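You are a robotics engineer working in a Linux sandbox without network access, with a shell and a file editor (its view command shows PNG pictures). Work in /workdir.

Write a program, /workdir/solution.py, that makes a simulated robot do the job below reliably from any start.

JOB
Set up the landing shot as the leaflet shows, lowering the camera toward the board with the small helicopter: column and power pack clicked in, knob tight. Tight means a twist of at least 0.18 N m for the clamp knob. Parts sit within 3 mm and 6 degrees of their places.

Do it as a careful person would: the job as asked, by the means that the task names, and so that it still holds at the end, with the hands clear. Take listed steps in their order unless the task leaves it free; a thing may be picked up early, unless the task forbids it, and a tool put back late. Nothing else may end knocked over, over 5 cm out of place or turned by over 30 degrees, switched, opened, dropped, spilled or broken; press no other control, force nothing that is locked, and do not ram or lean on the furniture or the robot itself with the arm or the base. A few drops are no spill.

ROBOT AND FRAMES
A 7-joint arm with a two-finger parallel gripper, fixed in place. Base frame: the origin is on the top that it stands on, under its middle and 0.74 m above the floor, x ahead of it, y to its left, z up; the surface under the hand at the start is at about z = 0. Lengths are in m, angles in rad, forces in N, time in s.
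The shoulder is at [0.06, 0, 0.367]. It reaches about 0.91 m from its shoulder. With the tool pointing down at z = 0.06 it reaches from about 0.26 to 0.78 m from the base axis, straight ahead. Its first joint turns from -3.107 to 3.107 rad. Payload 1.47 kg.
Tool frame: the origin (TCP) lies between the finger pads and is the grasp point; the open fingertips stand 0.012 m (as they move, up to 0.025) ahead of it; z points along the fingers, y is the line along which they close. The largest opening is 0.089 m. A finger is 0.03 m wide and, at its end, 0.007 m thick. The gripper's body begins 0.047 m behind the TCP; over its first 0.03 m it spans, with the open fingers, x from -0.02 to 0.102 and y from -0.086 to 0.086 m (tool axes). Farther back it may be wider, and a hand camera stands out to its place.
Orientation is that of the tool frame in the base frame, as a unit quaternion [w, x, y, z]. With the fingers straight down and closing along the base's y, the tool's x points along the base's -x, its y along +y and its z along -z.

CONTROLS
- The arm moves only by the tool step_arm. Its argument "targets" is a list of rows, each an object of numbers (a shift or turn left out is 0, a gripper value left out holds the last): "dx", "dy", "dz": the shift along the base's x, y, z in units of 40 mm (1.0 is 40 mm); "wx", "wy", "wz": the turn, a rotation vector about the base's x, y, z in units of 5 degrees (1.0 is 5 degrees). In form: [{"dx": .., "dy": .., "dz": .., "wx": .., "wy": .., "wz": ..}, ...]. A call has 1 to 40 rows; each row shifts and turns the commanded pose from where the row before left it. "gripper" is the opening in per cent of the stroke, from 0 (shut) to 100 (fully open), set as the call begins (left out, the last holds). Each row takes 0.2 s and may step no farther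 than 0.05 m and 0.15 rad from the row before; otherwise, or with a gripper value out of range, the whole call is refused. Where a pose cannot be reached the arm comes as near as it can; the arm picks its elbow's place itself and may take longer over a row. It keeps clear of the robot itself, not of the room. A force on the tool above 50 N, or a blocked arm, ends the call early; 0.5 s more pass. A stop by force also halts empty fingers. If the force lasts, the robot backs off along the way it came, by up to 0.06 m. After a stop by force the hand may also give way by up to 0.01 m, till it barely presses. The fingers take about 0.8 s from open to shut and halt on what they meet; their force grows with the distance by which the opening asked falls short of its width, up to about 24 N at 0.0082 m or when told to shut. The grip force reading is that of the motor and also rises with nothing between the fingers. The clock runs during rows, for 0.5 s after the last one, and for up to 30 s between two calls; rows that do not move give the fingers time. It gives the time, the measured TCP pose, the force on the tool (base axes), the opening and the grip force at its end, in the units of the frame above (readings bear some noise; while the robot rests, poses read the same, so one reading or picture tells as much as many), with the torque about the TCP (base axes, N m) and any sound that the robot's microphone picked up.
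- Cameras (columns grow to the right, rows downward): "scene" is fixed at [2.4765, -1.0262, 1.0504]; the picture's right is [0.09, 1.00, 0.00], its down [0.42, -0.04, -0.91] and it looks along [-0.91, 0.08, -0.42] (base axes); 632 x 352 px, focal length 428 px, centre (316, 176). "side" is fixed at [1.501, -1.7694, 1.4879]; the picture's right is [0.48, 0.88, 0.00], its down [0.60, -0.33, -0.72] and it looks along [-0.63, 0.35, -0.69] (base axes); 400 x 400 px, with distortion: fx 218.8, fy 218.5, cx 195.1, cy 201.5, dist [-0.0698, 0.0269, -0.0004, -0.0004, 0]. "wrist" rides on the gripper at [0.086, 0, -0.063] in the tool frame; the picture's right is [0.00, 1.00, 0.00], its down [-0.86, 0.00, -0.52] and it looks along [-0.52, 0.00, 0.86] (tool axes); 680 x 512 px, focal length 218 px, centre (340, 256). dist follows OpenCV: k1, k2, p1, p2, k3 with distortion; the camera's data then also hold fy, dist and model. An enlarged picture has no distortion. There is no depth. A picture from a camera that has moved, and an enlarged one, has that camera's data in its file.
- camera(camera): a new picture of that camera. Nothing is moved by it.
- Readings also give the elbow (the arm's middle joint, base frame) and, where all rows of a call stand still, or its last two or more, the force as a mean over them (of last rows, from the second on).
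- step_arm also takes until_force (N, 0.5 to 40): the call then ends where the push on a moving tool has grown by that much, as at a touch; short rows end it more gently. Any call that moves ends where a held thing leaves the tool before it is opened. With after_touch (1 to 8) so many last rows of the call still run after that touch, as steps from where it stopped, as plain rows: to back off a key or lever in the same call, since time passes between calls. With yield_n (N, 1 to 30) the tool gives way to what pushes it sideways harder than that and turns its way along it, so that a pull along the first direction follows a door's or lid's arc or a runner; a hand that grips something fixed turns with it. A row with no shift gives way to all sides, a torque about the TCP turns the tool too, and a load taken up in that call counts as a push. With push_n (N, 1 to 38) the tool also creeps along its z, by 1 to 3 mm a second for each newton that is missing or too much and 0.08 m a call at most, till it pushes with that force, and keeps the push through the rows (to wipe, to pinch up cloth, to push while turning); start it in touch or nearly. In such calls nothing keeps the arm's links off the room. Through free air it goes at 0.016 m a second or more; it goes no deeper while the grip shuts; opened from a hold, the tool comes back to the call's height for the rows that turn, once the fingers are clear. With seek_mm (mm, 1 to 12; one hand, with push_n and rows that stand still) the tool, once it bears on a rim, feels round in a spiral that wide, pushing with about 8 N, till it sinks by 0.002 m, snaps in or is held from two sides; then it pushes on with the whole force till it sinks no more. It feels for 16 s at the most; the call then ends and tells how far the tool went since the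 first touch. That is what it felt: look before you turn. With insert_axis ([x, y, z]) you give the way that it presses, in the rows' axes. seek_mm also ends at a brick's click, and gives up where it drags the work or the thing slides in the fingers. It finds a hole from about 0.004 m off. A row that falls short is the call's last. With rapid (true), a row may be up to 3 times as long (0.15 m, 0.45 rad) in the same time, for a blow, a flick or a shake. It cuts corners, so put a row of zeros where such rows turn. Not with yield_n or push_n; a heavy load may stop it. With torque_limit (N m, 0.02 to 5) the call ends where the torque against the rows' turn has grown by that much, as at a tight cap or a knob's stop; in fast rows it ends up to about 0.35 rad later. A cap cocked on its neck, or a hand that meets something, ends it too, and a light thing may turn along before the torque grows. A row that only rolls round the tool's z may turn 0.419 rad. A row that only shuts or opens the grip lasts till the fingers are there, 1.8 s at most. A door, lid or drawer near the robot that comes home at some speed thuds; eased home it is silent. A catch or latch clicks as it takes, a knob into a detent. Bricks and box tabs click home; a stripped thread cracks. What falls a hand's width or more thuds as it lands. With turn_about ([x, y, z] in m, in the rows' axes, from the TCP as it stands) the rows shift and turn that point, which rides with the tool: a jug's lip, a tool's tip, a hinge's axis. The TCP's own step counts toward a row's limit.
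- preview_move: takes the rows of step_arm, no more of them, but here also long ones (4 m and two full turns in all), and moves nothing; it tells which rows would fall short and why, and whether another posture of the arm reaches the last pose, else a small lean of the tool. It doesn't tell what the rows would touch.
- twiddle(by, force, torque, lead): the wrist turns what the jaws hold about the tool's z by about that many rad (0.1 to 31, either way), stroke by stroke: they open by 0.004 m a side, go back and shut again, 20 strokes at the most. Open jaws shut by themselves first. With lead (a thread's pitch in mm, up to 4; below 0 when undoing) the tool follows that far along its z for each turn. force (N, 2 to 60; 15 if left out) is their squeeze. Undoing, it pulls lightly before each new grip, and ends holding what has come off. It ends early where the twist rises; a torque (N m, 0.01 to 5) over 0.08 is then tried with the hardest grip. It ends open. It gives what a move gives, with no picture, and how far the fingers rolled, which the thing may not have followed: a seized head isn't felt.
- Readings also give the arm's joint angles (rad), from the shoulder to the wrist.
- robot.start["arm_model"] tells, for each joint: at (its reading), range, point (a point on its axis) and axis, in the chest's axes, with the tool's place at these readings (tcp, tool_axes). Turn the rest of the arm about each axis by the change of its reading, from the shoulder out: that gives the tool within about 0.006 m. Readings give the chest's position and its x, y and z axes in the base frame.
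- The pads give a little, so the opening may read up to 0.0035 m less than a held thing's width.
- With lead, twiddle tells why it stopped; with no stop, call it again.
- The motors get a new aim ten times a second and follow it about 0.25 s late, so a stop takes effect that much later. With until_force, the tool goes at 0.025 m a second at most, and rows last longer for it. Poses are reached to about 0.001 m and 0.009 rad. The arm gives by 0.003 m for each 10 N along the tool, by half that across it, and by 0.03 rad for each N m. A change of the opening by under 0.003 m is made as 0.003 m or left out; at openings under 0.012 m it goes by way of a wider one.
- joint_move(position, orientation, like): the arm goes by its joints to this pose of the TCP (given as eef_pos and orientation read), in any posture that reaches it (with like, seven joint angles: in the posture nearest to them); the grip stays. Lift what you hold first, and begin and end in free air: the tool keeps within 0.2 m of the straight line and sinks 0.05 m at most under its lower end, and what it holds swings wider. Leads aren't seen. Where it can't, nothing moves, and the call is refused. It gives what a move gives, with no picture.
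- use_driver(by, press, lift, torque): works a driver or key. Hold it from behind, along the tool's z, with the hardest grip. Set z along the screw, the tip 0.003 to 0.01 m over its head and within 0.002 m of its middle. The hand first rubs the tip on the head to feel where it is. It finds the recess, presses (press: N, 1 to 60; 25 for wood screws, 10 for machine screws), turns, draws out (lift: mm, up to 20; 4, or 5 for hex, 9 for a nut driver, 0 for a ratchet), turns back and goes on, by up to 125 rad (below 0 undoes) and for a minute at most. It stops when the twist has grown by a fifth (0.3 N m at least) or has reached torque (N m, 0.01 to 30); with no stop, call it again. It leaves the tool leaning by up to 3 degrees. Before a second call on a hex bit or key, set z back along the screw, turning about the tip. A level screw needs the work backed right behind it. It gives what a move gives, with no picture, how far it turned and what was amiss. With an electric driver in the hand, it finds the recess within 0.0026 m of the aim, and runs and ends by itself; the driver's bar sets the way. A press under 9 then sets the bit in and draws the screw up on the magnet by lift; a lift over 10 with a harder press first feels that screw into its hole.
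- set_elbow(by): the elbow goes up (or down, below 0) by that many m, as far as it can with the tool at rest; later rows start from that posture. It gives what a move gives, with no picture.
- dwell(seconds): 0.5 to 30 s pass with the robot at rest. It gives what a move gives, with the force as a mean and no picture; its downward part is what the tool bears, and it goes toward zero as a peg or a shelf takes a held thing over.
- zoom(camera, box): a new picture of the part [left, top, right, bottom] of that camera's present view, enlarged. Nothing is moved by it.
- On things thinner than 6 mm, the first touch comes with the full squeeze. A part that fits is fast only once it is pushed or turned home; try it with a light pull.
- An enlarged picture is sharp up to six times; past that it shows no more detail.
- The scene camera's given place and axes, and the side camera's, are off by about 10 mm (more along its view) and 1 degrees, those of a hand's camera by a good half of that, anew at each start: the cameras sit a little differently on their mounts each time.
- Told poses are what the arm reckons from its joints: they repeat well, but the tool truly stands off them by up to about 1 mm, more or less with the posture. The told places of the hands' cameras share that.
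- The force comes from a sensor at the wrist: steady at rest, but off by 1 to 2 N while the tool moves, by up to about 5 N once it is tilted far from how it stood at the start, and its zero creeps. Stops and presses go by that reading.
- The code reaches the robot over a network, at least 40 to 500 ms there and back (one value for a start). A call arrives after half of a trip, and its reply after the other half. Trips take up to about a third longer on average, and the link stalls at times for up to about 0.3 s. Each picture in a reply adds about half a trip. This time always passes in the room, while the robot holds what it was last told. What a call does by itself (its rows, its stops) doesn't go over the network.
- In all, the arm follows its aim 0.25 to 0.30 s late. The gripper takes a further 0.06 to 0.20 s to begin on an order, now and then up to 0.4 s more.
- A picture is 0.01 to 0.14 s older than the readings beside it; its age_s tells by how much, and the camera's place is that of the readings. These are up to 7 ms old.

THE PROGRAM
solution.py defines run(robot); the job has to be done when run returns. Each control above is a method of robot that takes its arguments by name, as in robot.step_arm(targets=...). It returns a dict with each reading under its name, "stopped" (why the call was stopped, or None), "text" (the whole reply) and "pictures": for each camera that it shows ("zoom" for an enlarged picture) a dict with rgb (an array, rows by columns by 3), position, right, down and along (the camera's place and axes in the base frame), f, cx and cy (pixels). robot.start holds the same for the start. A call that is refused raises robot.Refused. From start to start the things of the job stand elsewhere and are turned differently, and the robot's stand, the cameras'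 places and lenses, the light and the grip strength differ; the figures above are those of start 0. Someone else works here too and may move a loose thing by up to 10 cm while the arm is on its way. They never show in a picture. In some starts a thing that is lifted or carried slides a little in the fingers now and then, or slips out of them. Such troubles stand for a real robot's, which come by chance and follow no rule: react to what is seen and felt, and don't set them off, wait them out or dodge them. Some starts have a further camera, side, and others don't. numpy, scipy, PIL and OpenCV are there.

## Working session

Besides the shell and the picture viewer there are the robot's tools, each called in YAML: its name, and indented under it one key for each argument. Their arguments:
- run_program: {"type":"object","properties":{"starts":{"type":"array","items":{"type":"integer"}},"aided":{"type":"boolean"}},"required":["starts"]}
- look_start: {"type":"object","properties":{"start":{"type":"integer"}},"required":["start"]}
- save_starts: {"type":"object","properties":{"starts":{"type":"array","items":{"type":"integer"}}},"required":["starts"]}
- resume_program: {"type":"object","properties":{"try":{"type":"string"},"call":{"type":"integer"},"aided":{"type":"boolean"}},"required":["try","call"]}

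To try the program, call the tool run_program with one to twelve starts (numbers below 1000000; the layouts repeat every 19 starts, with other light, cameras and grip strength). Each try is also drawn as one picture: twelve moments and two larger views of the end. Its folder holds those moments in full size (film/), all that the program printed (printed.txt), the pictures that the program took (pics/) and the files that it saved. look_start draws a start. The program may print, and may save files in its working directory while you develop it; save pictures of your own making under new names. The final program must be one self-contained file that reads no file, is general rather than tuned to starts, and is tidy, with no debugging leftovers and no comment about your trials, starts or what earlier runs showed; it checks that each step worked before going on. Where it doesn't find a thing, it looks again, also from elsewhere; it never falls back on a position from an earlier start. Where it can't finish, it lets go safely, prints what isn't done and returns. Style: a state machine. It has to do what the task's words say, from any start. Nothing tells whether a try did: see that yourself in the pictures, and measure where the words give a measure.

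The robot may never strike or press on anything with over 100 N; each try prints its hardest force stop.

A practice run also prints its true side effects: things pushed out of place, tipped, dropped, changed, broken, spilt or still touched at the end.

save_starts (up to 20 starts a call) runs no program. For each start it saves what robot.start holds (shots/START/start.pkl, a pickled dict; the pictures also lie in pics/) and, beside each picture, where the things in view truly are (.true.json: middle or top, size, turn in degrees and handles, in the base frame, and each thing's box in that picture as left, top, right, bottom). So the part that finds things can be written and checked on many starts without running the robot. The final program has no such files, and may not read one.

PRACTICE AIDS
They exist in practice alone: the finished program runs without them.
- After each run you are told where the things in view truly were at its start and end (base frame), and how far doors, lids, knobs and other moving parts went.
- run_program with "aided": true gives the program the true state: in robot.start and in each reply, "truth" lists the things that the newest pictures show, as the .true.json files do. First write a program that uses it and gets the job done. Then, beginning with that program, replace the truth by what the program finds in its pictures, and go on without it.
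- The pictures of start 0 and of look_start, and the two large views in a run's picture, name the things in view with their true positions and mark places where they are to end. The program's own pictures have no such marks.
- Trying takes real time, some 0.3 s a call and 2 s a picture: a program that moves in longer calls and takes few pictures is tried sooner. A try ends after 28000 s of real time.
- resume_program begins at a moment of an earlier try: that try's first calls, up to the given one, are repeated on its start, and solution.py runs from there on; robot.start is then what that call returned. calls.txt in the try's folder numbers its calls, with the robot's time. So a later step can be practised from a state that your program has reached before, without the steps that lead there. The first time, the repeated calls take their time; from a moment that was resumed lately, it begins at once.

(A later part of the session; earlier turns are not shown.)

```bash
cd /workdir && cat src/55_grasp.py src/60_pilot.py src/70_spotter.py
```

```text
# ------------------------------------------------------------------ grasps
BACK_OFF = shift(0, 0, -0.055)
CARRY_HEIGHT = 0.085
LEAST_SLACK = 0.008


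def over(tools, spheres, rise=0., height=CARRY_HEIGHT):
    """The tool poses lifted by rise, and further till what rides on them is at this height."""
    lifted = np.array(tools)
    lifted[..., 2, 3] += np.maximum(rise, height - lowest(lifted, spheres))
    return lifted


def widest_opening(tool, width, boxes):
    """The roomiest opening round a part of this width with which the hand slides clear of the boxes."""
    for slack in (0.022, 0.016, 0.012):
        opening = min(width + slack, STROKE)
        if hand_gaps(tool[None], width, slack, boxes)[0] > 0.0025 and lowest(tool, hand_spheres(opening)) > 0.001:
            return opening
    return width + LEAST_SLACK


def hand_gaps(tools, width, slack, boxes):
    """How clear of the boxes the hand stays as it slides in to these poses with some slack, and shuts."""
    gap = clearance(carried(tools, hand_spheres(width)), boxes)
    for back in (0, 0.012, 0.03, 0.055):
        live = gap > 0
        spheres = carried(tools[live] @ shift(0, 0, -back), hand_spheres(min(width + slack, STROKE)))
        gap[live] = np.minimum(gap[live], clearance(spheres, boxes))
    return gap


class Grasps:
    """The ways to hold one part, as tool poses in its frame. A family shares a grip and an attitude."""

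    def __init__(self, part, planner):
        self.part, self.planner, self.shunned, self.margin = part, planner, [], 0.0015
        families = [family for grip in part.grips for family in self.families(grip) if len(family[0])]
        self.poses, self.widths, self.cost, self.depth, self.aside = map(np.concatenate, zip(*families))
        self.family = np.repeat(np.arange(len(families)), [len(family[0]) for family in families])
        self.aside += 2.5 * np.maximum(0, 0.5 - unit(apply(self.poses, CAMERA_IN_TOOL[:3, 3]))[:, 2])
        if part is KNOB:
            self.aside[(self.poses[:, 2, 2] > -0.999) | (norm(self.poses[:, :2, 3]) > 1e-4)] = np.inf

    def families(self, grip):
        part, centre, tip = self.part, grip.points.mean(0), fingertip(grip.width)
        down = -UP if abs(grip.axis[2]) < 0.99 else np.array([1., 0, 0])
        z = unit(down - (down @ grip.axis) * grip.axis)
        upright = np.column_stack([np.cross(grip.axis, z), grip.axis, z])
        ends = np.array(list(itertools.product(np.arange(-12, 13) * 0.005, [0], np.arange(-24, 33) * 0.002)))
        flips = (0, np.pi) if part.folds == 1 or abs(grip.axis[2]) > 0.99 else (0,)
        for lean, flip in itertools.product(np.arange(24) * np.pi / 12, flips):
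            R = upright @ turn(0, lean, 0) @ turn(0, 0, flip)
            spots = (grip.points[::1 + len(grip.points) // 80] - centre) @ R
            behind = ends[:, None, 2] - spots[:, 2]
            inside = np.minimum(0.015 - np.abs(spots[:, 0] - ends[:, None, 0]), np.minimum(behind, 0.03 - behind))
            held = np.clip(inside / 0.003, 0, 1)
            good = np.nonzero(held.sum(1) >= grip.share * held.sum(1).max())[0]
            contact = held[good] @ spots / held[good].sum(1, keepdims=True)
            lever = norm((contact - (part.balance - centre) @ R)[:, ::2])
            cost = (0.8 * (1 - held[good].sum(1) / held.sum(1).max()) + part.weight * lever / 0.06
                    + 20 * np.abs(contact[:, 0] - ends[good, 0]) + 10 * np.abs(ends[good, 2] - contact[:, 2] - 0.012))
            poses = np.tile(frame(R), (len(good), 1, 1))
            poses[:, :3, 3] = centre + (ends[good] - (0, 0, tip)) @ R.T
            rows = [np.nonzero(ends[good, 2] == depth)[0] for depth in np.unique(ends[good, 2])]
            order = np.unique([row[k] for row in rows for k in (0, cost[row].argmin(), len(row) // 2, -1)])
            order = order[clearance(carried(poses[order], hand_spheres(grip.width)[PAD_SPHERES:]), part.boxes) > 0.002]
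            yield (poses[order], np.full(len(order), grip.width), cost[order], ends[good[order], 2],
                   25 * norm((centre + contact[order] @ R.T)[:, :2]) * (part.bearer is not None))

    def only(self, pose, width):
        """The one grasp that the hand has."""
        hold = copy.copy(self)
        hold.poses, hold.widths, hold.margin, hold.shunned = pose[None], np.array([width]), 0., []
        hold.cost, hold.depth, hold.aside, hold.family = np.zeros((4, 1), int)
        return hold

    def over_table(self, poses):
        """Tool poses (grasp, pose) for the part at these poses, and their costs with only the table in the way."""
        tools = poses @ self.poses[:, None]
        lean = np.arccos(np.clip(-tools[..., 2, 2], -1, 1))
        cost = np.where(lean < 1.62, 0.7 * lean ** 2 + 2 * np.abs(tools[..., 2, 1]), np.inf)
        for width in np.unique(self.widths):
            rows = self.widths == width
            height = np.minimum(*(lowest(tools[rows], hand_spheres(width + slack)) for slack in (0, 0.02)))
            cost[rows] += np.where(height > 0.8 * self.margin, np.maximum(0, 0.5 - height / 0.006), np.inf)
        return tools, cost

    def rate(self, poses, boxes, rise, wanted=True):
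        """The cost of each wanted grasp (rows) with the part at each pose (columns); infinite where the hand
        or the arm can't slide in, shut and lift the part by rise."""
        tools, cost = self.over_table(poses)
        cost[~np.broadcast_to(wanted, len(cost))] = np.inf
        for width in np.unique(self.widths):
            i, j = np.nonzero(np.isfinite(cost) & (self.widths == width)[:, None])
            gap = hand_gaps(tools[i, j], width, LEAST_SLACK, boxes)
            cost[i, j] += np.where(gap > self.margin, 1.5 * np.maximum(0, 1 - gap / 0.009) ** 2, np.inf)
        i, j = np.nonzero(np.isfinite(cost))
        if len(i):
            group = np.unique(self.family[i] * len(poses) + j, return_inverse=True)[1]
            order = np.lexsort((self.depth[i], group))
            first = np.searchsorted(group[order], np.arange(group.max() + 1))
            shallow, deep = order[first], order[np.r_[first[1:], len(order)] - 1]
            strain = self.postures(tools[i[deep], j[deep]], boxes, rise)[1][group]
            shallow = shallow[np.isinf(strain[shallow])]
            if len(shallow):
                strain[shallow] = self.postures(tools[i[shallow], j[shallow]], boxes, rise)[1]
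            cost[i, j] += strain
            for T in self.shunned:
                like = (np.abs(tools[i, j, :3, :3] - T[:3, :3]).max((1, 2)) < 0.3)
                cost[i, j] += 1.5 * (like & (norm(tools[i, j, :3, 3] - T[:3, 3]) < 0.06))
        return cost

    def postures(self, tools, boxes, rise, order=1, near=None):
        """Postures and costs for sliding in to these tool poses and lifting, or in the opposite order."""
        backed, hand = tools @ BACK_OFF, hand_spheres(0.05)
        track = [over(backed, hand), backed, tools, over(tools, hand, rise)]
        return self.planner.postures(np.stack(track[::order], 1), boxes, near)

    def plan(self, here, home, boxes, spots, regrasp=1.6):
        """The best grasp of the part lying at here, as its index and the part's twin that it is for, and the
        poses on the table at which to set the part down, if it can't well be taken straight home."""
        part = self.part
        pick = self.rate(here @ part.twins, boxes, 0.06)
        finish = self.rate(home @ part.twins, boxes, part.depth + 0.03).min(1) + self.aside
        stances = [self.over_table(stance @ part.twins)[1] for stance in part.stances]
        on_table = np.array([cost.min(1) for cost in stances]).T
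        unsteady = np.array([0. if stance is part.stances[0] else 0.8 for stance in part.stances])
        onward = np.full(len(stances), np.inf)
        for _ in range(3):
            by_table = regrasp + on_table + unsteady + onward
            after = self.cost + np.minimum(finish, by_table.min(1))
            onward = (on_table + after[:, None]).min(0)
        direct, staged = pick.min(1) + self.cost + finish, (pick.min(1) + self.cost)[:, None] + by_table
        for _ in range(8):
            best, k = np.unravel_index(staged.argmin(), staged.shape)
            if staged[best, k] >= direct.min():
                break
            useful = on_table[:, k] + after < onward[k] + 0.7
            stage = self.stage(best, part.stances[k], stances[k].argmin(1), useful, after, boxes, spots)
            if stage is not None:
                return best, part.twins[pick[best].argmin()], stage
            staged[self.family == self.family[best], k] = np.inf
        if np.isinf(direct.min()):
            raise Trouble(f'no way to grasp the {part.name}')
        return direct.argmin(), part.twins[pick[direct.argmin()].argmin()], None

    def stage(self, grasp, stance, twin_for, useful, after, boxes, spots):
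        """The pose in a stance at which the part is best set down with one grasp and taken with a useful other."""
        twins, best = self.part.twins, (np.inf, None)
        for rank, spot in enumerate(spots):
            poses = np.array([flat(*spot[:2], yaw) @ stance for yaw in np.arange(12) * np.pi / 6])
            down = self.rate(poses @ twins[twin_for[grasp]], boxes, 0.06, np.arange(len(after)) == grasp)[grasp]
            up = np.min([(self.rate(poses @ twins[k], boxes, 0.06, useful & (twin_for == k)) + after[:, None]).min(0)
                         for k in np.unique(twin_for[useful])], axis=0)
            body = clearance(carried(poses, self.part.spheres), boxes)
            cost = np.where(body > 0.012, down + up + 0.2 * rank - 10 * body, np.inf)
            if cost.min() < best[0]:
                best = (cost.min(), poses[cost.argmin()] @ twins[twin_for[grasp]])
        return best[1]


class Scene:
    """What is known of the table, and the floor above which the hand is safe from what is not known."""

    def __init__(self):
        self.board = self.leaflet = None
        self.parts, self.lost_at, self.fast, self.floor = {}, {}, set(), 0.29
        self.spots = np.array([(x, y, 0.) for x in np.arange(-0.8, 0.8, 0.025) for y in np.arange(-0.8, 0.8, 0.025)])
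        self.is_table = np.zeros(len(self.spots), bool)

    def boxes(self, but=None):
        boxes = list(STAND_BOXES)
        if self.board is not None:
            boxes += placed(self.board, BOARD_BOXES + WALL_BOXES)
            if self.leaflet is None:
                boxes += placed(self.board, [box(640, 300, 0, 280, 0, 270)])
        if self.leaflet is not None:
            boxes += placed(self.leaflet, LEAFLET_BOXES)
        return boxes + [b for part, T in self.parts.items() if part is not but for b in placed(T, part.boxes)]

    def bodies(self, but=None):
        fixed = [(STAND, np.eye(4)), (BOARD, self.board), (LEAFLET, self.leaflet)]
        loose = [(part.shape, T) for part, T in self.parts.items() if part is not but]
        return [(shape, T) for shape, T in fixed + loose if T is not None]

    def home(self, part):
        """Where the leaflet puts a part, going by where its bearer is."""
        return levelled((self.board if part.bearer is None else self.parts[part.bearer]) @ part.seat)

    def level(self, spot):
        """The height of what a thing at this spot rests on."""
        return GROUND / 1000 if (np.abs(apply(inv(self.board), spot)[:2]) < BOARD_BOXES[0][1][:2]).all() else 0.

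    def lose(self, part):
        if part not in self.fast:
            self.lost_at[part] = apply(self.parts.pop(part), part.shape.middle)

    def missing(self):
        return [part for part in PARTS if part not in self.parts]

    def map_table(self, view):
        uv = view.project(self.spots)
        seen = view.contains(uv)
        self.is_table[seen] |= view.colours['table'][tuple(uv[seen].astype(int).T[::-1])]

    def free_spots(self, part, near):
        """Roomy places on the table for a part, within easy reach and not far from near, the best first."""
        outside = self.spots[~self.is_table]
        spots = np.array([spot for spot in self.spots[self.is_table & (np.abs(norm(self.spots) - 0.48) < 0.17)]
                          if norm(outside - spot).min() > 0.045]).reshape(-1, 3)
        ball = np.column_stack([spots + (0, 0, 0.02), np.full(len(spots), part.shape.radius + 0.03)])
        cost = -40 * clearance(ball[:, None], self.boxes(part)) + 4 * np.abs(norm(spots) - 0.48) + norm(spots - near)
        best = []
        for spot in spots[np.argsort(cost)]:
            if all(norm(spot - other) > 0.09 for other in best):
                best.append(spot)
        return best[:4]


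ATTITUDES = np.array([frame(turn(lean * np.cos(way), lean * np.sin(way), 0) @ turn(0, 0, yaw) @ turn(0, np.pi, 0))
                      for lean in (0, 0.3, 0.6, 0.9) for way in np.arange(8 if lean else 1) * np.pi / 4
                      for yaw in np.arange(12) * np.pi / 6])


class Pilot:
    """Takes the hand, and what it holds, through the free space of the scene."""

    def __init__(self, robot, scene):
        self.arm, self.planner, self.scene = Arm(robot), Planner(robot.start), scene
        self.held = self.in_hand = self.anchor = self.support = None
        self.handled = set()

    def load(self):
        spheres = hand_spheres(self.arm.width)
        return spheres if self.held is None else np.vstack([spheres, carried(self.in_hand, self.held.spheres)])

    def travel(self, T, q):
        """Go by the joints to the pose T in the posture q, in legs short enough to run as planned."""
        kin = self.planner.kin
        legs = self.planner.route(self.arm.q, q, self.scene.boxes(), self.load(), self.scene.floor)
        here = self.arm.q
        while legs:
            way = kin.forward(np.linspace(here, legs[0], 11))[0]
            path = way[:, :3, 3]
            if (norm(path - np.linspace(path[0], path[-1], 11)).max() < 0.1
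                    and path[:, 2].min() > min(path[0, 2], path[-1, 2]) - 0.03):
                try:
                    self.arm.swing_to(way[-1] if len(legs) > 1 else T, legs[0])
                    here = legs.pop(0)
                    continue
                except Refusal:
                    if np.abs(legs[0] - here).max() < 0.1:
                        raise
            legs.insert(0, (here + legs[0]) / 2)

    def face(self, point, distance, slant, unlike=()):
        """Bring the camera to see the point from about this far and this far off the vertical,
        with the hand turned otherwise than in the poses unlike."""
        boxes = self.scene.boxes()
        for scale in (1, 1.25, 1.6, 2.2):
            poses = ATTITUDES.copy()
            aim = apply(self.arm.mount, scale * distance * unit(np.array([0, -0.3, 1])))
            poses[:, :3, 3] = point - poses[:, :3, :3] @ aim
            rays = unit(apply(poses, self.arm.mount[:3, 3]) - point)
            cost = 2 * np.abs(np.arccos(rays[:, 2]) - slant)
            for T in unlike:
                cost += 0.6 * np.maximum(0, 1.4 - Rot.from_matrix(poses[:, :3, :3] @ T[:3, :3].T).magnitude())
                cost += 1.5 * np.maximum(0, 0.45 - norm(poses[:, 2, :3] - T[2, :3]))
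            sight = point + rays[:, None] * np.linspace(0.05, scale * distance, 12)[:, None]
            cost += 2 * (clearance(np.dstack([sight, np.full(sight.shape[:2], 0.01)]), boxes) < 0)
            free = (clearance(carried(poses, self.load()), boxes) > 0.025) & (lowest(poses, self.load()) > self.scene.floor)
            if free.any():
                q, strain = self.planner.postures(poses[free, None], boxes, self.arm.q)
                best = np.argmin(strain + cost[free])
                if strain[best] + cost[free][best] < 1.5 * scale:
                    return self.travel(poses[free][best], q[best])
        raise Trouble('no place to look from')

    def rise(self, least=0.):
        """Go straight up to carrying height."""
        top = over(self.arm.aim, self.load(), least)
        if top[2, 3] > self.arm.aim[2, 3] + 0.002:
            self.arm.go_to(top, 0.012)

    def slide_to(self, T):
        """Move the open hand in to a pose, minding any touch."""
        if not self.arm.move_to(T, 0.005, until_force=5) and not self.arm.move_to(T, 0.002, until_force=5):
            if norm(T[:3, 3] - self.arm.pose[:3, 3]) > 0.003:
                raise Trouble('the hand met something')

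    def take(self, part, width):
        """Shut the fingers on a part that should be this wide between them."""
        self.arm.set_opening(0)
        self.handled.add(part)
        if abs(self.arm.width + 0.0005 - width) > 0.004:
            self.arm.set_opening(max(width, self.arm.width) + LEAST_SLACK)
            raise Trouble(f'the fingers missed the {part.name}')
        self.held, self.in_hand = part, inv(self.arm.pose) @ self.scene.parts.pop(part)
        self.anchor, self.support = self.in_hand, 0.

    def is_holding(self):
        return self.held is not None and self.arm.width > 0.008

    def lift_out(self):
        """Raise the held part clear of whatever is under it."""
        for _ in range(5):
            self.rise(0.012)
            if clearance(carried(self.arm.pose, self.load()), self.scene.boxes()) > 0.01:
                break

    def back_out(self):
        """Draw the empty hand back if it is among things, and rise."""
        hand = carried(self.arm.pose, self.load())
        if min(clearance(hand, self.scene.boxes()), lowest(np.eye(4), hand) - 0.03) < 0.015:
            self.arm.move_to(self.arm.aim @ BACK_OFF, 0.008, until_force=15)
        self.rise()

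    def lower(self, level, force):
        """Take the tool down toward a level till it meets this force; gives how far above the level it stays."""
        arm = self.arm
        arm.move_by(-(arm.aim[2, 3] - level + 0.005) * UP, step=0.002, until_force=force)
        return arm.pose[2, 3] - level

    def release(self, T):
        """Let go of the held part at the pose T, slide back from it and rise."""
        arm, part = self.arm, self.held
        arm.set_opening(widest_opening(arm.pose, arm.width + 0.0015, self.scene.boxes()))
        self.scene.parts[part], self.held = T, None
        arm.go_to(arm.aim @ BACK_OFF, 0.008)
        self.rise()


LIKELY = 0.45
HOLDS = np.array([[(0.0007, 0.0004, 0.0007, 0.006, 0.015, 0.006), (0.006, 0.0004, 0.006, 0.01, 0.2, 0.01)],
                  [(0.001, 0.001, 0.0005, 0.015, 0.015, 0.08), (0.006, 0.002, 0.006, 0.1, 0.2, 0.1)]])
SLIDES = [(x, 0, z, 0, a, 0) for x, z in ((0, 0), (0, 0.008), (0.008, 0.004), (-0.008, 0.004)) for a in (0, 0.2, -0.2)]


class Spotter:
    """Keeps the scene, and the pose of what the hand holds, true to what the hand camera sees."""

    def __init__(self, pilot):
        self.pilot, self.arm, self.scene = pilot, pilot.arm, pilot.scene

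    def scan(self, thorough=False):
        """From one wide picture, forget the parts that have left their places and look for the missing ones."""
        scene, view = self.scene, self.arm.look()
        scene.map_table(view)
        for part, T in list(scene.parts.items()):
            if has_left(part, T, view, scene.bodies(part)):
                scene.lose(part)
        for colour in dict.fromkeys(part.colour for part in scene.missing()):
            for spot in list(strangers(view, scene.bodies(), colour))[:5]:
                wanted = [part for part in scene.missing() if part.colour == colour]
                taken = [b for part, T in scene.parts.items() for b in placed(T, part.boxes)]
                if wanted and clearance(np.array([[*spot[:2], 0.015, 0.]]), taken) > 0.002:
                    self.identify(wanted, spot + scene.level(spot) * UP, thorough)

    def identify(self, parts, spot, thorough):
        """Enter in the scene the one of these parts that lies near a spot, if any does."""
        view, found = self.arm.look(spot[None] + 0.02 * UP, max(part.shape.radius for part in parts) + 0.045), []
        for part in parts:
            usual = part.stances[:2 if part in (COLUMN, PACK) else 1]
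            stances = part.stances if thorough or part in self.pilot.handled else usual
            reach = 0.065 if part.shape.radius > 0.04 else 0.035
            found.append((*locate(part, view, spot, reach, self.scene.bodies(), stances), part))
        T, rated, part = max(found, key=lambda entry: entry[1])
        if rated > LIKELY:
            self.scene.parts[part] = T

    def relocate(self, part):
        """Measure a part anew where it was last seen, or forget it if it isn't about there."""
        old = self.scene.parts[part]
        spot = apply(old, part.balance) * (1, 1, 0)
        spot[2] = self.scene.level(spot)
        stances = [shift(*-spot) @ old] + part.stances * (part in self.pilot.handled)
        view = self.arm.look(apply(old, part.shape.v), 0.02)
        T, rated = locate(part, view, spot, 0.02, self.scene.bodies(part), stances)
        if rated > LIKELY:
            self.scene.parts[part] = part.turned_like(T, old)
        else:
            self.scene.lose(part)

    def measure_held(self, view):
        """Find how the held part sits between the fingers: near where it was gripped, unless it has slid."""
        pilot, tool = self.pilot, self.arm.pose
        part, gripped, pivot = pilot.held, tool @ pilot.anchor, tool @ shift(0, 0, 0.008)
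        firm, loose = HOLDS[int(part in BOULDERS)]

        def fitted(guess, sigma):
            return fit(part.shape, guess, [view], sigma, 0.005, self.scene.bodies(), pivot, part.blur)

        T, support = fitted(gripped, firm)
        slides = SLIDES if support < max(0.55, pilot.support - 0.06) else SLIDES[:1]
        slid, better = max((fitted(pivot @ twist(np.array(slide)) @ inv(pivot) @ gripped, loose) for slide in slides),
                           key=lambda found: found[1])
        if better > support + 0.04:
            T, support, pilot.anchor = slid, better, inv(tool) @ part.turned_like(slid, gripped)
        if support < 0.4:
            raise Trouble(f'the {part.name} does not show in the hand')
        pilot.in_hand, pilot.support = inv(tool) @ part.turned_like(T, gripped), support

    def measure_seat(self, part, view, held=()):
        """Where a part's home appears in a view, or None if its bearer doesn't show."""
        scene, bearer, home = self.scene, part.bearer, self.scene.home(part)
        shape, T = (BOARD_CLOSE, scene.board) if bearer is None else (bearer.shape, scene.parts[bearer])
        others = [body for body in scene.bodies(bearer) if body[0] is not BOARD] + list(held)
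        tilt, yaw = {BRACKET: (0.01, 0.02), CAMERA: (0.01, 0.03), COLUMN: (0.002, 0.01)}.get(bearer, (0.002, 0.003))
        sigma = np.array([0.002, 0.002, 0.0005, tilt, tilt, yaw])
        seen, support = fit(shape, T, [view], sigma, 0.004, others, shift(*home[:3, 3] + part.depth * UP))
        return levelled(seen @ part.seat) if support > 0.4 else None

    def measure_placed(self, parts, point, distance, sides):
        """Look at placed parts from several sides and enter where they are, forgetting those that don't show."""
        scene, tried, views = self.scene, [], {part: [] for part in parts}
        homes = {part: scene.home(part) for part in parts}
        for _ in range(sides):
            self.pilot.face(point, distance, 0.65, tried)
            tried.append(self.arm.pose)
            for part in parts:
                view = self.arm.look(apply(scene.parts[part], part.shape.v), 0.022)
                seat = self.measure_seat(part, view)
                if seat is not None:
                    view.pose = shift(*(homes[part] - seat)[:3, 3]) @ view.pose
                views[part].append(view)
        for part in parts:
            old, sigma = scene.parts[part], np.array([0.004, 0.004, 0.002, 0.03, 0.03, 0.15])
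            T, support = fit(part.shape, old, views[part], sigma, 0.006, scene.bodies(part), blur=part.blur)
            scene.parts[part] = part.turned_like(T if support > LIKELY else old, homes[part])
            if support <= LIKELY:
                scene.lose(part)
```

```bash
cd /workdir && cat src/50_motion.py
```

```text
# -------------------------------------------------------------- kinematics
class Kinematics:
    """Forward and inverse kinematics for many poses at once, from the robot's own arm model."""

    def __init__(self, start):
        model, chest = start['arm_model'], np.array(start['chest position'])
        self.at = np.array(model['at'])
        self.lo, self.hi = np.array(model['range']).T
        self.point, self.axis = np.array(model['point']) + chest, unit(np.array(model['axis']))
        self.tool = frame(Rot.from_matrix(np.array(model['tool_axes']).T).as_matrix(), model['tcp'] + chest)
        self.cross = np.cross(np.eye(3), self.axis[:, None])
        self.bends = np.linspace(3.1, 0.42, 60)
        span = self.forward(np.outer(self.bends, np.eye(7)[3]))[1][:, 4] - self.point[1]
        self.spans, self.leans = norm(span), np.arctan2(span[:, 0], span[:, 2])

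    def forward(self, q):
        """Tool poses, points on the joints' axes and those axes for rows of joint angles."""
        d = np.atleast_2d(q) - self.at
        R, t = np.broadcast_to(np.eye(3), (len(d), 3, 3)), np.zeros((len(d), 3))
        points, axes = np.empty((2, len(d), 7, 3))
        sin, versine = np.sin(d)[..., None, None], 1 - np.cos(d)[..., None, None]
        for j, K in enumerate(self.cross):
            points[:, j], axes[:, j] = R @ self.point[j] + t, R @ self.axis[j]
            R = R @ (np.eye(3) + sin[:, j] * K + versine[:, j] * (K @ K))
            t = points[:, j] - R @ self.point[j]
        T = np.tile(np.eye(4), (len(d), 1, 1))
        T[:, :3, :3], T[:, :3, 3] = R, t
        return T @ self.tool, points, axes

    def inverse(self, goals, q, rounds=20, margin=0.06):
        """Damped least squares from the seeds q; gives the angles and which rows reached their goal."""
        lo, hi = self.lo + margin, self.hi - margin
        q = np.clip(np.atleast_2d(q), lo, hi)
        goals, live = np.broadcast_to(goals, (len(q), 4, 4)), np.arange(len(q))
        for _ in range(rounds):
            T, points, axes = self.forward(q[live])
            spin = Rot.from_matrix(goals[live, :3, :3] @ T[:, :3, :3].transpose(0, 2, 1)).as_rotvec()
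            miss = np.hstack([goals[live, :3, 3] - T[:, :3, 3], 0.3 * spin])
            J = np.concatenate([np.cross(axes, T[:, None, :3, 3] - points), 0.3 * axes], 2).transpose(0, 2, 1)
            off = norm(miss) > 2e-4
            live, miss, J = live[off], miss[off], J[off]
            if not len(live):
                break
            size = norm(miss)[:, None]
            miss, damping = miss * np.minimum(1, 0.12 / size), (1e-5 + 0.02 * np.minimum(size, 0.1))[..., None]
            for _ in range(2):
                Jt = J.transpose(0, 2, 1)
                dq = (Jt @ np.linalg.solve(J @ Jt + damping * np.eye(6), miss[..., None]))[..., 0]
                J = J * ~(((q[live] <= lo) & (dq < 0)) | ((q[live] >= hi) & (dq > 0)))[:, None]
            q[live] = np.clip(q[live] + dq, lo, hi)
        return q, ~np.isin(np.arange(len(q)), live)

    def seeds(self, goals):
        """For each goal, rough postures with the elbow up or to a side and the wrist either way."""
        out = []
        span = apply(goals, (0, 0, -0.247)) - self.point[1]
        reach = np.hypot(span[:, 0], span[:, 1])
        span[:, :2] *= (1 - 0.04 / np.maximum(reach, 0.08))[:, None]
        for swing in (0, 0.7, -0.7):
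            q = np.zeros((len(goals), 7))
            q[:, 2], q[:, 3] = swing, np.interp(norm(span), self.spans, self.bends)
            q[:, 1] = np.arctan2(norm(span[:, :2]), span[:, 2]) - np.interp(norm(span), self.spans, self.leans)
            wrist = self.forward(q)[1][:, 4] - self.point[1]
            q[:, 0] = np.arctan2(span[:, 1], span[:, 0]) - np.arctan2(wrist[:, 1], wrist[:, 0])
            M = self.forward(q)[0][:, :3, :3].transpose(0, 2, 1) @ goals[:, :3, :3]
            for way in (1, -1):
                q[:, 4] = np.arctan2(-way * M[:, 1, 2], -way * M[:, 0, 2])
                q[:, 5] = way * np.arccos(np.clip(M[:, 2, 2], -1, 1))
                q[:, 6] = np.arctan2(-way * M[:, 2, 1], way * M[:, 2, 0])
                out.append(q.copy())
        return np.stack(out, 1)

    def strain(self, q):
        """How awkward postures are: near the joints' ends, stretched out or with the elbow swung aside."""
        room = np.minimum(q - self.lo, self.hi - q)
        return ((np.maximum(0, 1 - room / 0.45) ** 2).sum(-1) + np.maximum(0, 1.1 - q[..., 3])
                + 0.15 * np.abs(q[..., 2]) + 0.05 * np.abs(q[..., 4]) + 0.3 * (q[..., 5] < 0.25))


# ---------------------------------------------------------------- planning
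def clearance(spheres, boxes):
    """The least gap between each set of spheres (..., n, 4) and the boxes, up to 0.05."""
    points, radii = spheres[..., :3].reshape(-1, 3), spheres[..., 3].ravel()
    gap = np.full(len(points), 0.05)
    for T, half, rounded in boxes:
        span = np.abs(T[:3, :3]) @ half + 0.05
        near = np.nonzero(np.abs(points[:, 0] - T[0, 3]) - radii < span[0])[0]
        near = near[(np.abs(points[near, 1:] - T[1:3, 3]) - radii[near, None] < span[1:]).all(1)]
        if len(near):
            local = np.abs((points[near] - T[:3, 3]) @ T[:3, :3])
            out = np.column_stack([norm(local[:, :2]) - half[0], local[:, 2] - half[2]]) if rounded else local - half
            gap[near] = np.minimum(gap[near], norm(np.maximum(out, 0)) + np.minimum(out.max(1), 0) - radii[near])
    return gap.reshape(spheres.shape[:-1]).min(-1)


def lowest(T, spheres):
    """The height of the lowest point of spheres that ride on one pose or on each of a stack of poses."""
    return (T[..., 2, :3] @ spheres[:, :3].T - spheres[:, 3]).min(-1) + T[..., 2, 3]


def placed(T, boxes):
    return [(T @ pose, half, rounded) for pose, half, rounded in boxes]


def carried(T, spheres):
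    """Spheres (n, 4) carried by one pose or by each of a stack of poses."""
    centres = apply(T, spheres[:, :3])
    return np.concatenate([centres, np.broadcast_to(spheres[:, 3:], centres.shape[:-1] + (1,))], -1)


class Planner:
    """Finds clear postures and clear ways between them."""

    def __init__(self, start):
        self.kin = Kinematics(start)
        self.random = np.random.default_rng(0)

    def gaps(self, q, boxes, load=None):
        """For rows of joint angles, the least gap of the arm's links and of the spheres riding on the tool."""
        T, points, axes = self.kin.forward(q)
        shoulder, elbow, wrist, flange = points[:, 1], points[:, 3], points[:, 4], T[:, :3, 3] - 0.247 * T[:, :3, 2]
        links = [(wrist - s * axes[:, 4], r) for s, r in ((0, 0.062), (0.07, 0.068), (0.15, 0.066), (0.23, 0.066))]
        links += [(wrist + s * axes[:, 5], 0.052) for s in (-0.04, 0.04)]
        links += [((wrist + flange) / 2, 0.056), (elbow, 0.1), (elbow / 2 + (wrist - 0.23 * axes[:, 4]) / 2, 0.075)]
        spheres = np.stack([np.column_stack([centre, np.full(len(T), r)]) for centre, r in links], 1)
        gap = np.minimum(clearance(spheres, boxes), (spheres[..., 2] - spheres[..., 3]).min(1))
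        if load is not None:
            spheres = carried(T, load)
            gap = np.minimum(gap, clearance(spheres, boxes))
            for share in (0.3, 0.65, 1):
                upper_arm = shoulder + share * (elbow - shoulder)
                gap = np.minimum(gap, (norm(spheres[..., :3] - upper_arm[:, None]) - spheres[..., 3]).min(1) - 0.085)
        return gap

    def postures(self, tracks, boxes, near=None):
        """For each track of tool poses (n, k, 4, 4), the best posture at its first pose from which the
        arm follows all of it with its links clear, and that posture's cost (infinite without one)."""
        seeds = self.kin.seeds(tracks[:, -1])
        if near is not None:
            seeds = np.concatenate([seeds, np.broadcast_to(near, (len(seeds), 1, 7))], 1)
        n, m = seeds.shape[:2]
        q, cost, live = seeds.reshape(-1, 7), np.zeros(n * m), np.arange(n * m)
        for k in reversed(range(tracks.shape[1])):
            if len(live):
                new, good = self.kin.inverse(tracks[live // m, k], q[live])
                if k < tracks.shape[1] - 1:
                    good &= np.abs(new - q[live]).max(1) < 0.9
                gap = self.gaps(new, boxes)
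                cost[live] = np.maximum(cost[live], self.kin.strain(new) + np.maximum(0, 1 - gap / 0.04))
                q[live] = new
                live = live[good & (gap > 0.005)]
        if near is not None:
            cost += 0.04 * np.abs(q - near).sum(1)
        cost = np.where(np.isin(np.arange(n * m), live), cost, np.inf).reshape(n, m)
        best = cost.argmin(1)
        return q.reshape(n, m, 7)[np.arange(n), best], cost.min(1)

    def route(self, start, goal, boxes, load, floor, margin=0.035):
        """Joint waypoints from start to goal that keep the load above a floor, and everything clear by a
        margin that narrows only close to the two ends."""
        ends = np.array([start, goal])
        room = np.minimum(self.gaps(ends, boxes, load) - 0.003, margin)
        floor = min(floor, lowest(self.kin.forward(ends)[0], load).min()) - 0.01
        weights = np.array([1, 1, 0.7, 0.7, 0.4, 0.4, 0.2])

        def clear(q):
            away = norm((q[:, None] - ends) * weights)
            return ((self.gaps(q, boxes, load) > np.minimum((room + 0.06 * away).min(1), margin))
                    & (lowest(self.kin.forward(q)[0], load) > floor))

        def joined(a, b):
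            steps = int(norm((b - a) * weights) / 0.025) + 2
            return clear(np.linspace(a, b, steps)).all()

        if joined(start, goal):
            return [goal]
        trees = [[(start, None)], [(goal, None)]]
        raised = [self.raised(q, height) for height in (0.08, 0.16, 0.26) for q in ends]
        for attempt in range(600):
            aim = raised.pop(0) if raised else self.detour(start, goal, attempt)
            if not clear(aim[None])[0]:
                continue
            links = []
            for tree in trees:
                nearest = sorted(tree, key=lambda node: norm((node[0] - aim) * weights))[:2]
                parent = next((node for node in nearest if joined(node[0], aim)), None)
                if parent is not None:
                    tree.append((aim, parent))
                    links.append(parent)
            if len(links) == 2:
                way = self.ancestry(links[0])[::-1] + [aim] + self.ancestry(links[1])
                short = [0]
                while short[-1] < len(way) - 1:
                    here = short[-1]
                    short.append(next((k for k in range(len(way) - 1, here + 1, -1) if joined(way[here], way[k])),
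                                      here + 1))
                return [way[k] for k in short[1:]]
        raise Trouble('no clear way for the arm')

    def raised(self, q, height):
        return self.kin.inverse(shift(0, 0, height) @ self.kin.forward(q)[0][0], q)[0][0]

    def detour(self, start, goal, attempt):
        q = start + self.random.uniform(-0.1, 1.1) * (goal - start)
        q = q + self.random.normal(size=7) * min(0.15 + 0.01 * attempt, 0.8)
        return self.raised(q, self.random.uniform(0, 0.25))

    @staticmethod
    def ancestry(node):
        return [node[0]] + (Planner.ancestry(node[1]) if node[1] is not None else [])


# --------------------------------------------------------------- the robot
ROW_KEYS, ROW_UNITS = ('dx', 'dy', 'dz', 'wx', 'wy', 'wz'), np.repeat([0.04, np.radians(5)], 3)


class Arm:
    """The robot's controls in terms of poses, and its latest readings."""

    def __init__(self, robot):
        self.robot, self.mount, self.tone, self.clicks = robot, CAMERA_IN_TOOL, None, 0
        self.focal = None
        self.read(robot.start)

    def read(self, reply):
        w, x, y, z = reply['orientation']
        self.pose = frame(Rot.from_quat([x, y, z, w]).as_matrix(), reply['eef_pos'])
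        self.q, self.width = np.array(reply['joint angles']), reply['width']
        self.force = np.array(reply.get('mean force', reply['contact_force']))
        self.stopped, self.text = reply['stopped'], reply['text']
        self.clicks += 'snap' in str(reply.get('heard'))
        self.aim = self.pose

    def call(self, control, **arguments):
        try:
            return getattr(self.robot, control)(**arguments)
        except self.robot.Refused as refusal:
            raise Refusal(str(refusal))

    @staticmethod
    def rows(move, spin, step):
        count = int(max(1, np.ceil(norm(move) / step), np.ceil(norm(spin) / 0.1)))
        return [dict(zip(ROW_KEYS, (np.r_[move, spin] / ROW_UNITS / count).tolist()))] * count

    def step(self, rows, **options):
        """Run rows, and keep track of the commanded pose, about which the tool's own scatters."""
        for first in range(0, len(rows), 40):
            aim, some = self.aim, rows[first:first + 40]
            self.read(self.call('step_arm', targets=some, **options))
            if self.stopped:
                return False
            total = np.array([sum(row.get(key, 0) for row in some) for key in ROW_KEYS]) * ROW_UNITS
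            aim = frame(turn(*total[3:]) @ aim[:3, :3], aim[:3, 3] + total[:3])
            miss = np.r_[self.pose[:3, 3] - aim[:3, 3], rotation_between(aim, self.pose)]
            if norm(miss[:3]) < 0.005 and 'push_n' not in options:
                miss *= 0.25 * total.any()
                self.aim = frame(turn(*miss[3:]) @ aim[:3, :3], aim[:3, 3] + miss[:3])
        return True

    def move_by(self, move, spin=(0, 0, 0), step=0.02, **options):
        """A straight move; tells whether it ran to its end."""
        return self.step(self.rows(move, spin, step), **options)

    def move_to(self, T, step=0.02, **options):
        return self.move_by(T[:3, 3] - self.aim[:3, 3], rotation_between(self.aim, T), step, **options)

    def go_to(self, T, step=0.02, **options):
        """A straight move through what should be free air."""
        if not self.move_to(T, step, **options):
            raise Trouble(f'the arm was stopped: {self.stopped}')

    def can_move_to(self, T):
        rows = self.rows(T[:3, 3] - self.pose[:3, 3], rotation_between(self.pose, T), 0.02)
        return 'fall short' not in self.call('preview_move', targets=rows[:40])['text']

    def swing_to(self, T, q):
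        x, y, z, w = Rot.from_matrix(T[:3, :3]).as_quat().tolist()
        self.read(self.call('joint_move', position=T[:3, 3].tolist(), orientation=[w, x, y, z], like=q.tolist()))
        if self.stopped:
            raise Trouble(f'the arm was stopped: {self.stopped}')
        self.aim = T

    def set_opening(self, width):
        if width == 0 or abs(width - self.width) > 0.002:
            self.step([{}], gripper=float(np.clip(100 * width / STROKE, 0, 100)))

    def rest(self):
        """Stand still for a moment; gives the mean force."""
        self.step([{}] * 3)
        return self.force

    def look(self, points=None, border=0.008):
        """A picture of the hand camera; with points, enlarged to them and a border round them."""
        if points is not None:
            local = apply(inv(self.pose @ self.mount), points)
            depth = np.maximum(local[:, 2:], 0.02)
            uv = self.focal * local[:, :2] / depth + (340, 256)
            low, high = (uv - self.focal * border / depth).min(0), (uv + self.focal * border / depth).max(0)
            half = max(57, *((high - low) / 2 * (1, 4 / 3))) * np.array([1, 0.753])
            if half[0] < 310:
                middle = np.clip((low + high) / 2, half, (680, 512) - half)
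                reply = self.call('zoom', camera='wrist', box=np.r_[middle - half, middle + half].astype(int).tolist())
                return View(reply['pictures']['zoom'], self.pose, self.mount, self.width, self.tone)
        view = View(self.call('camera', camera='wrist')['pictures']['wrist'], self.pose, self.mount, self.width)
        self.focal, self.tone = view.f, view.tone
        return view
```

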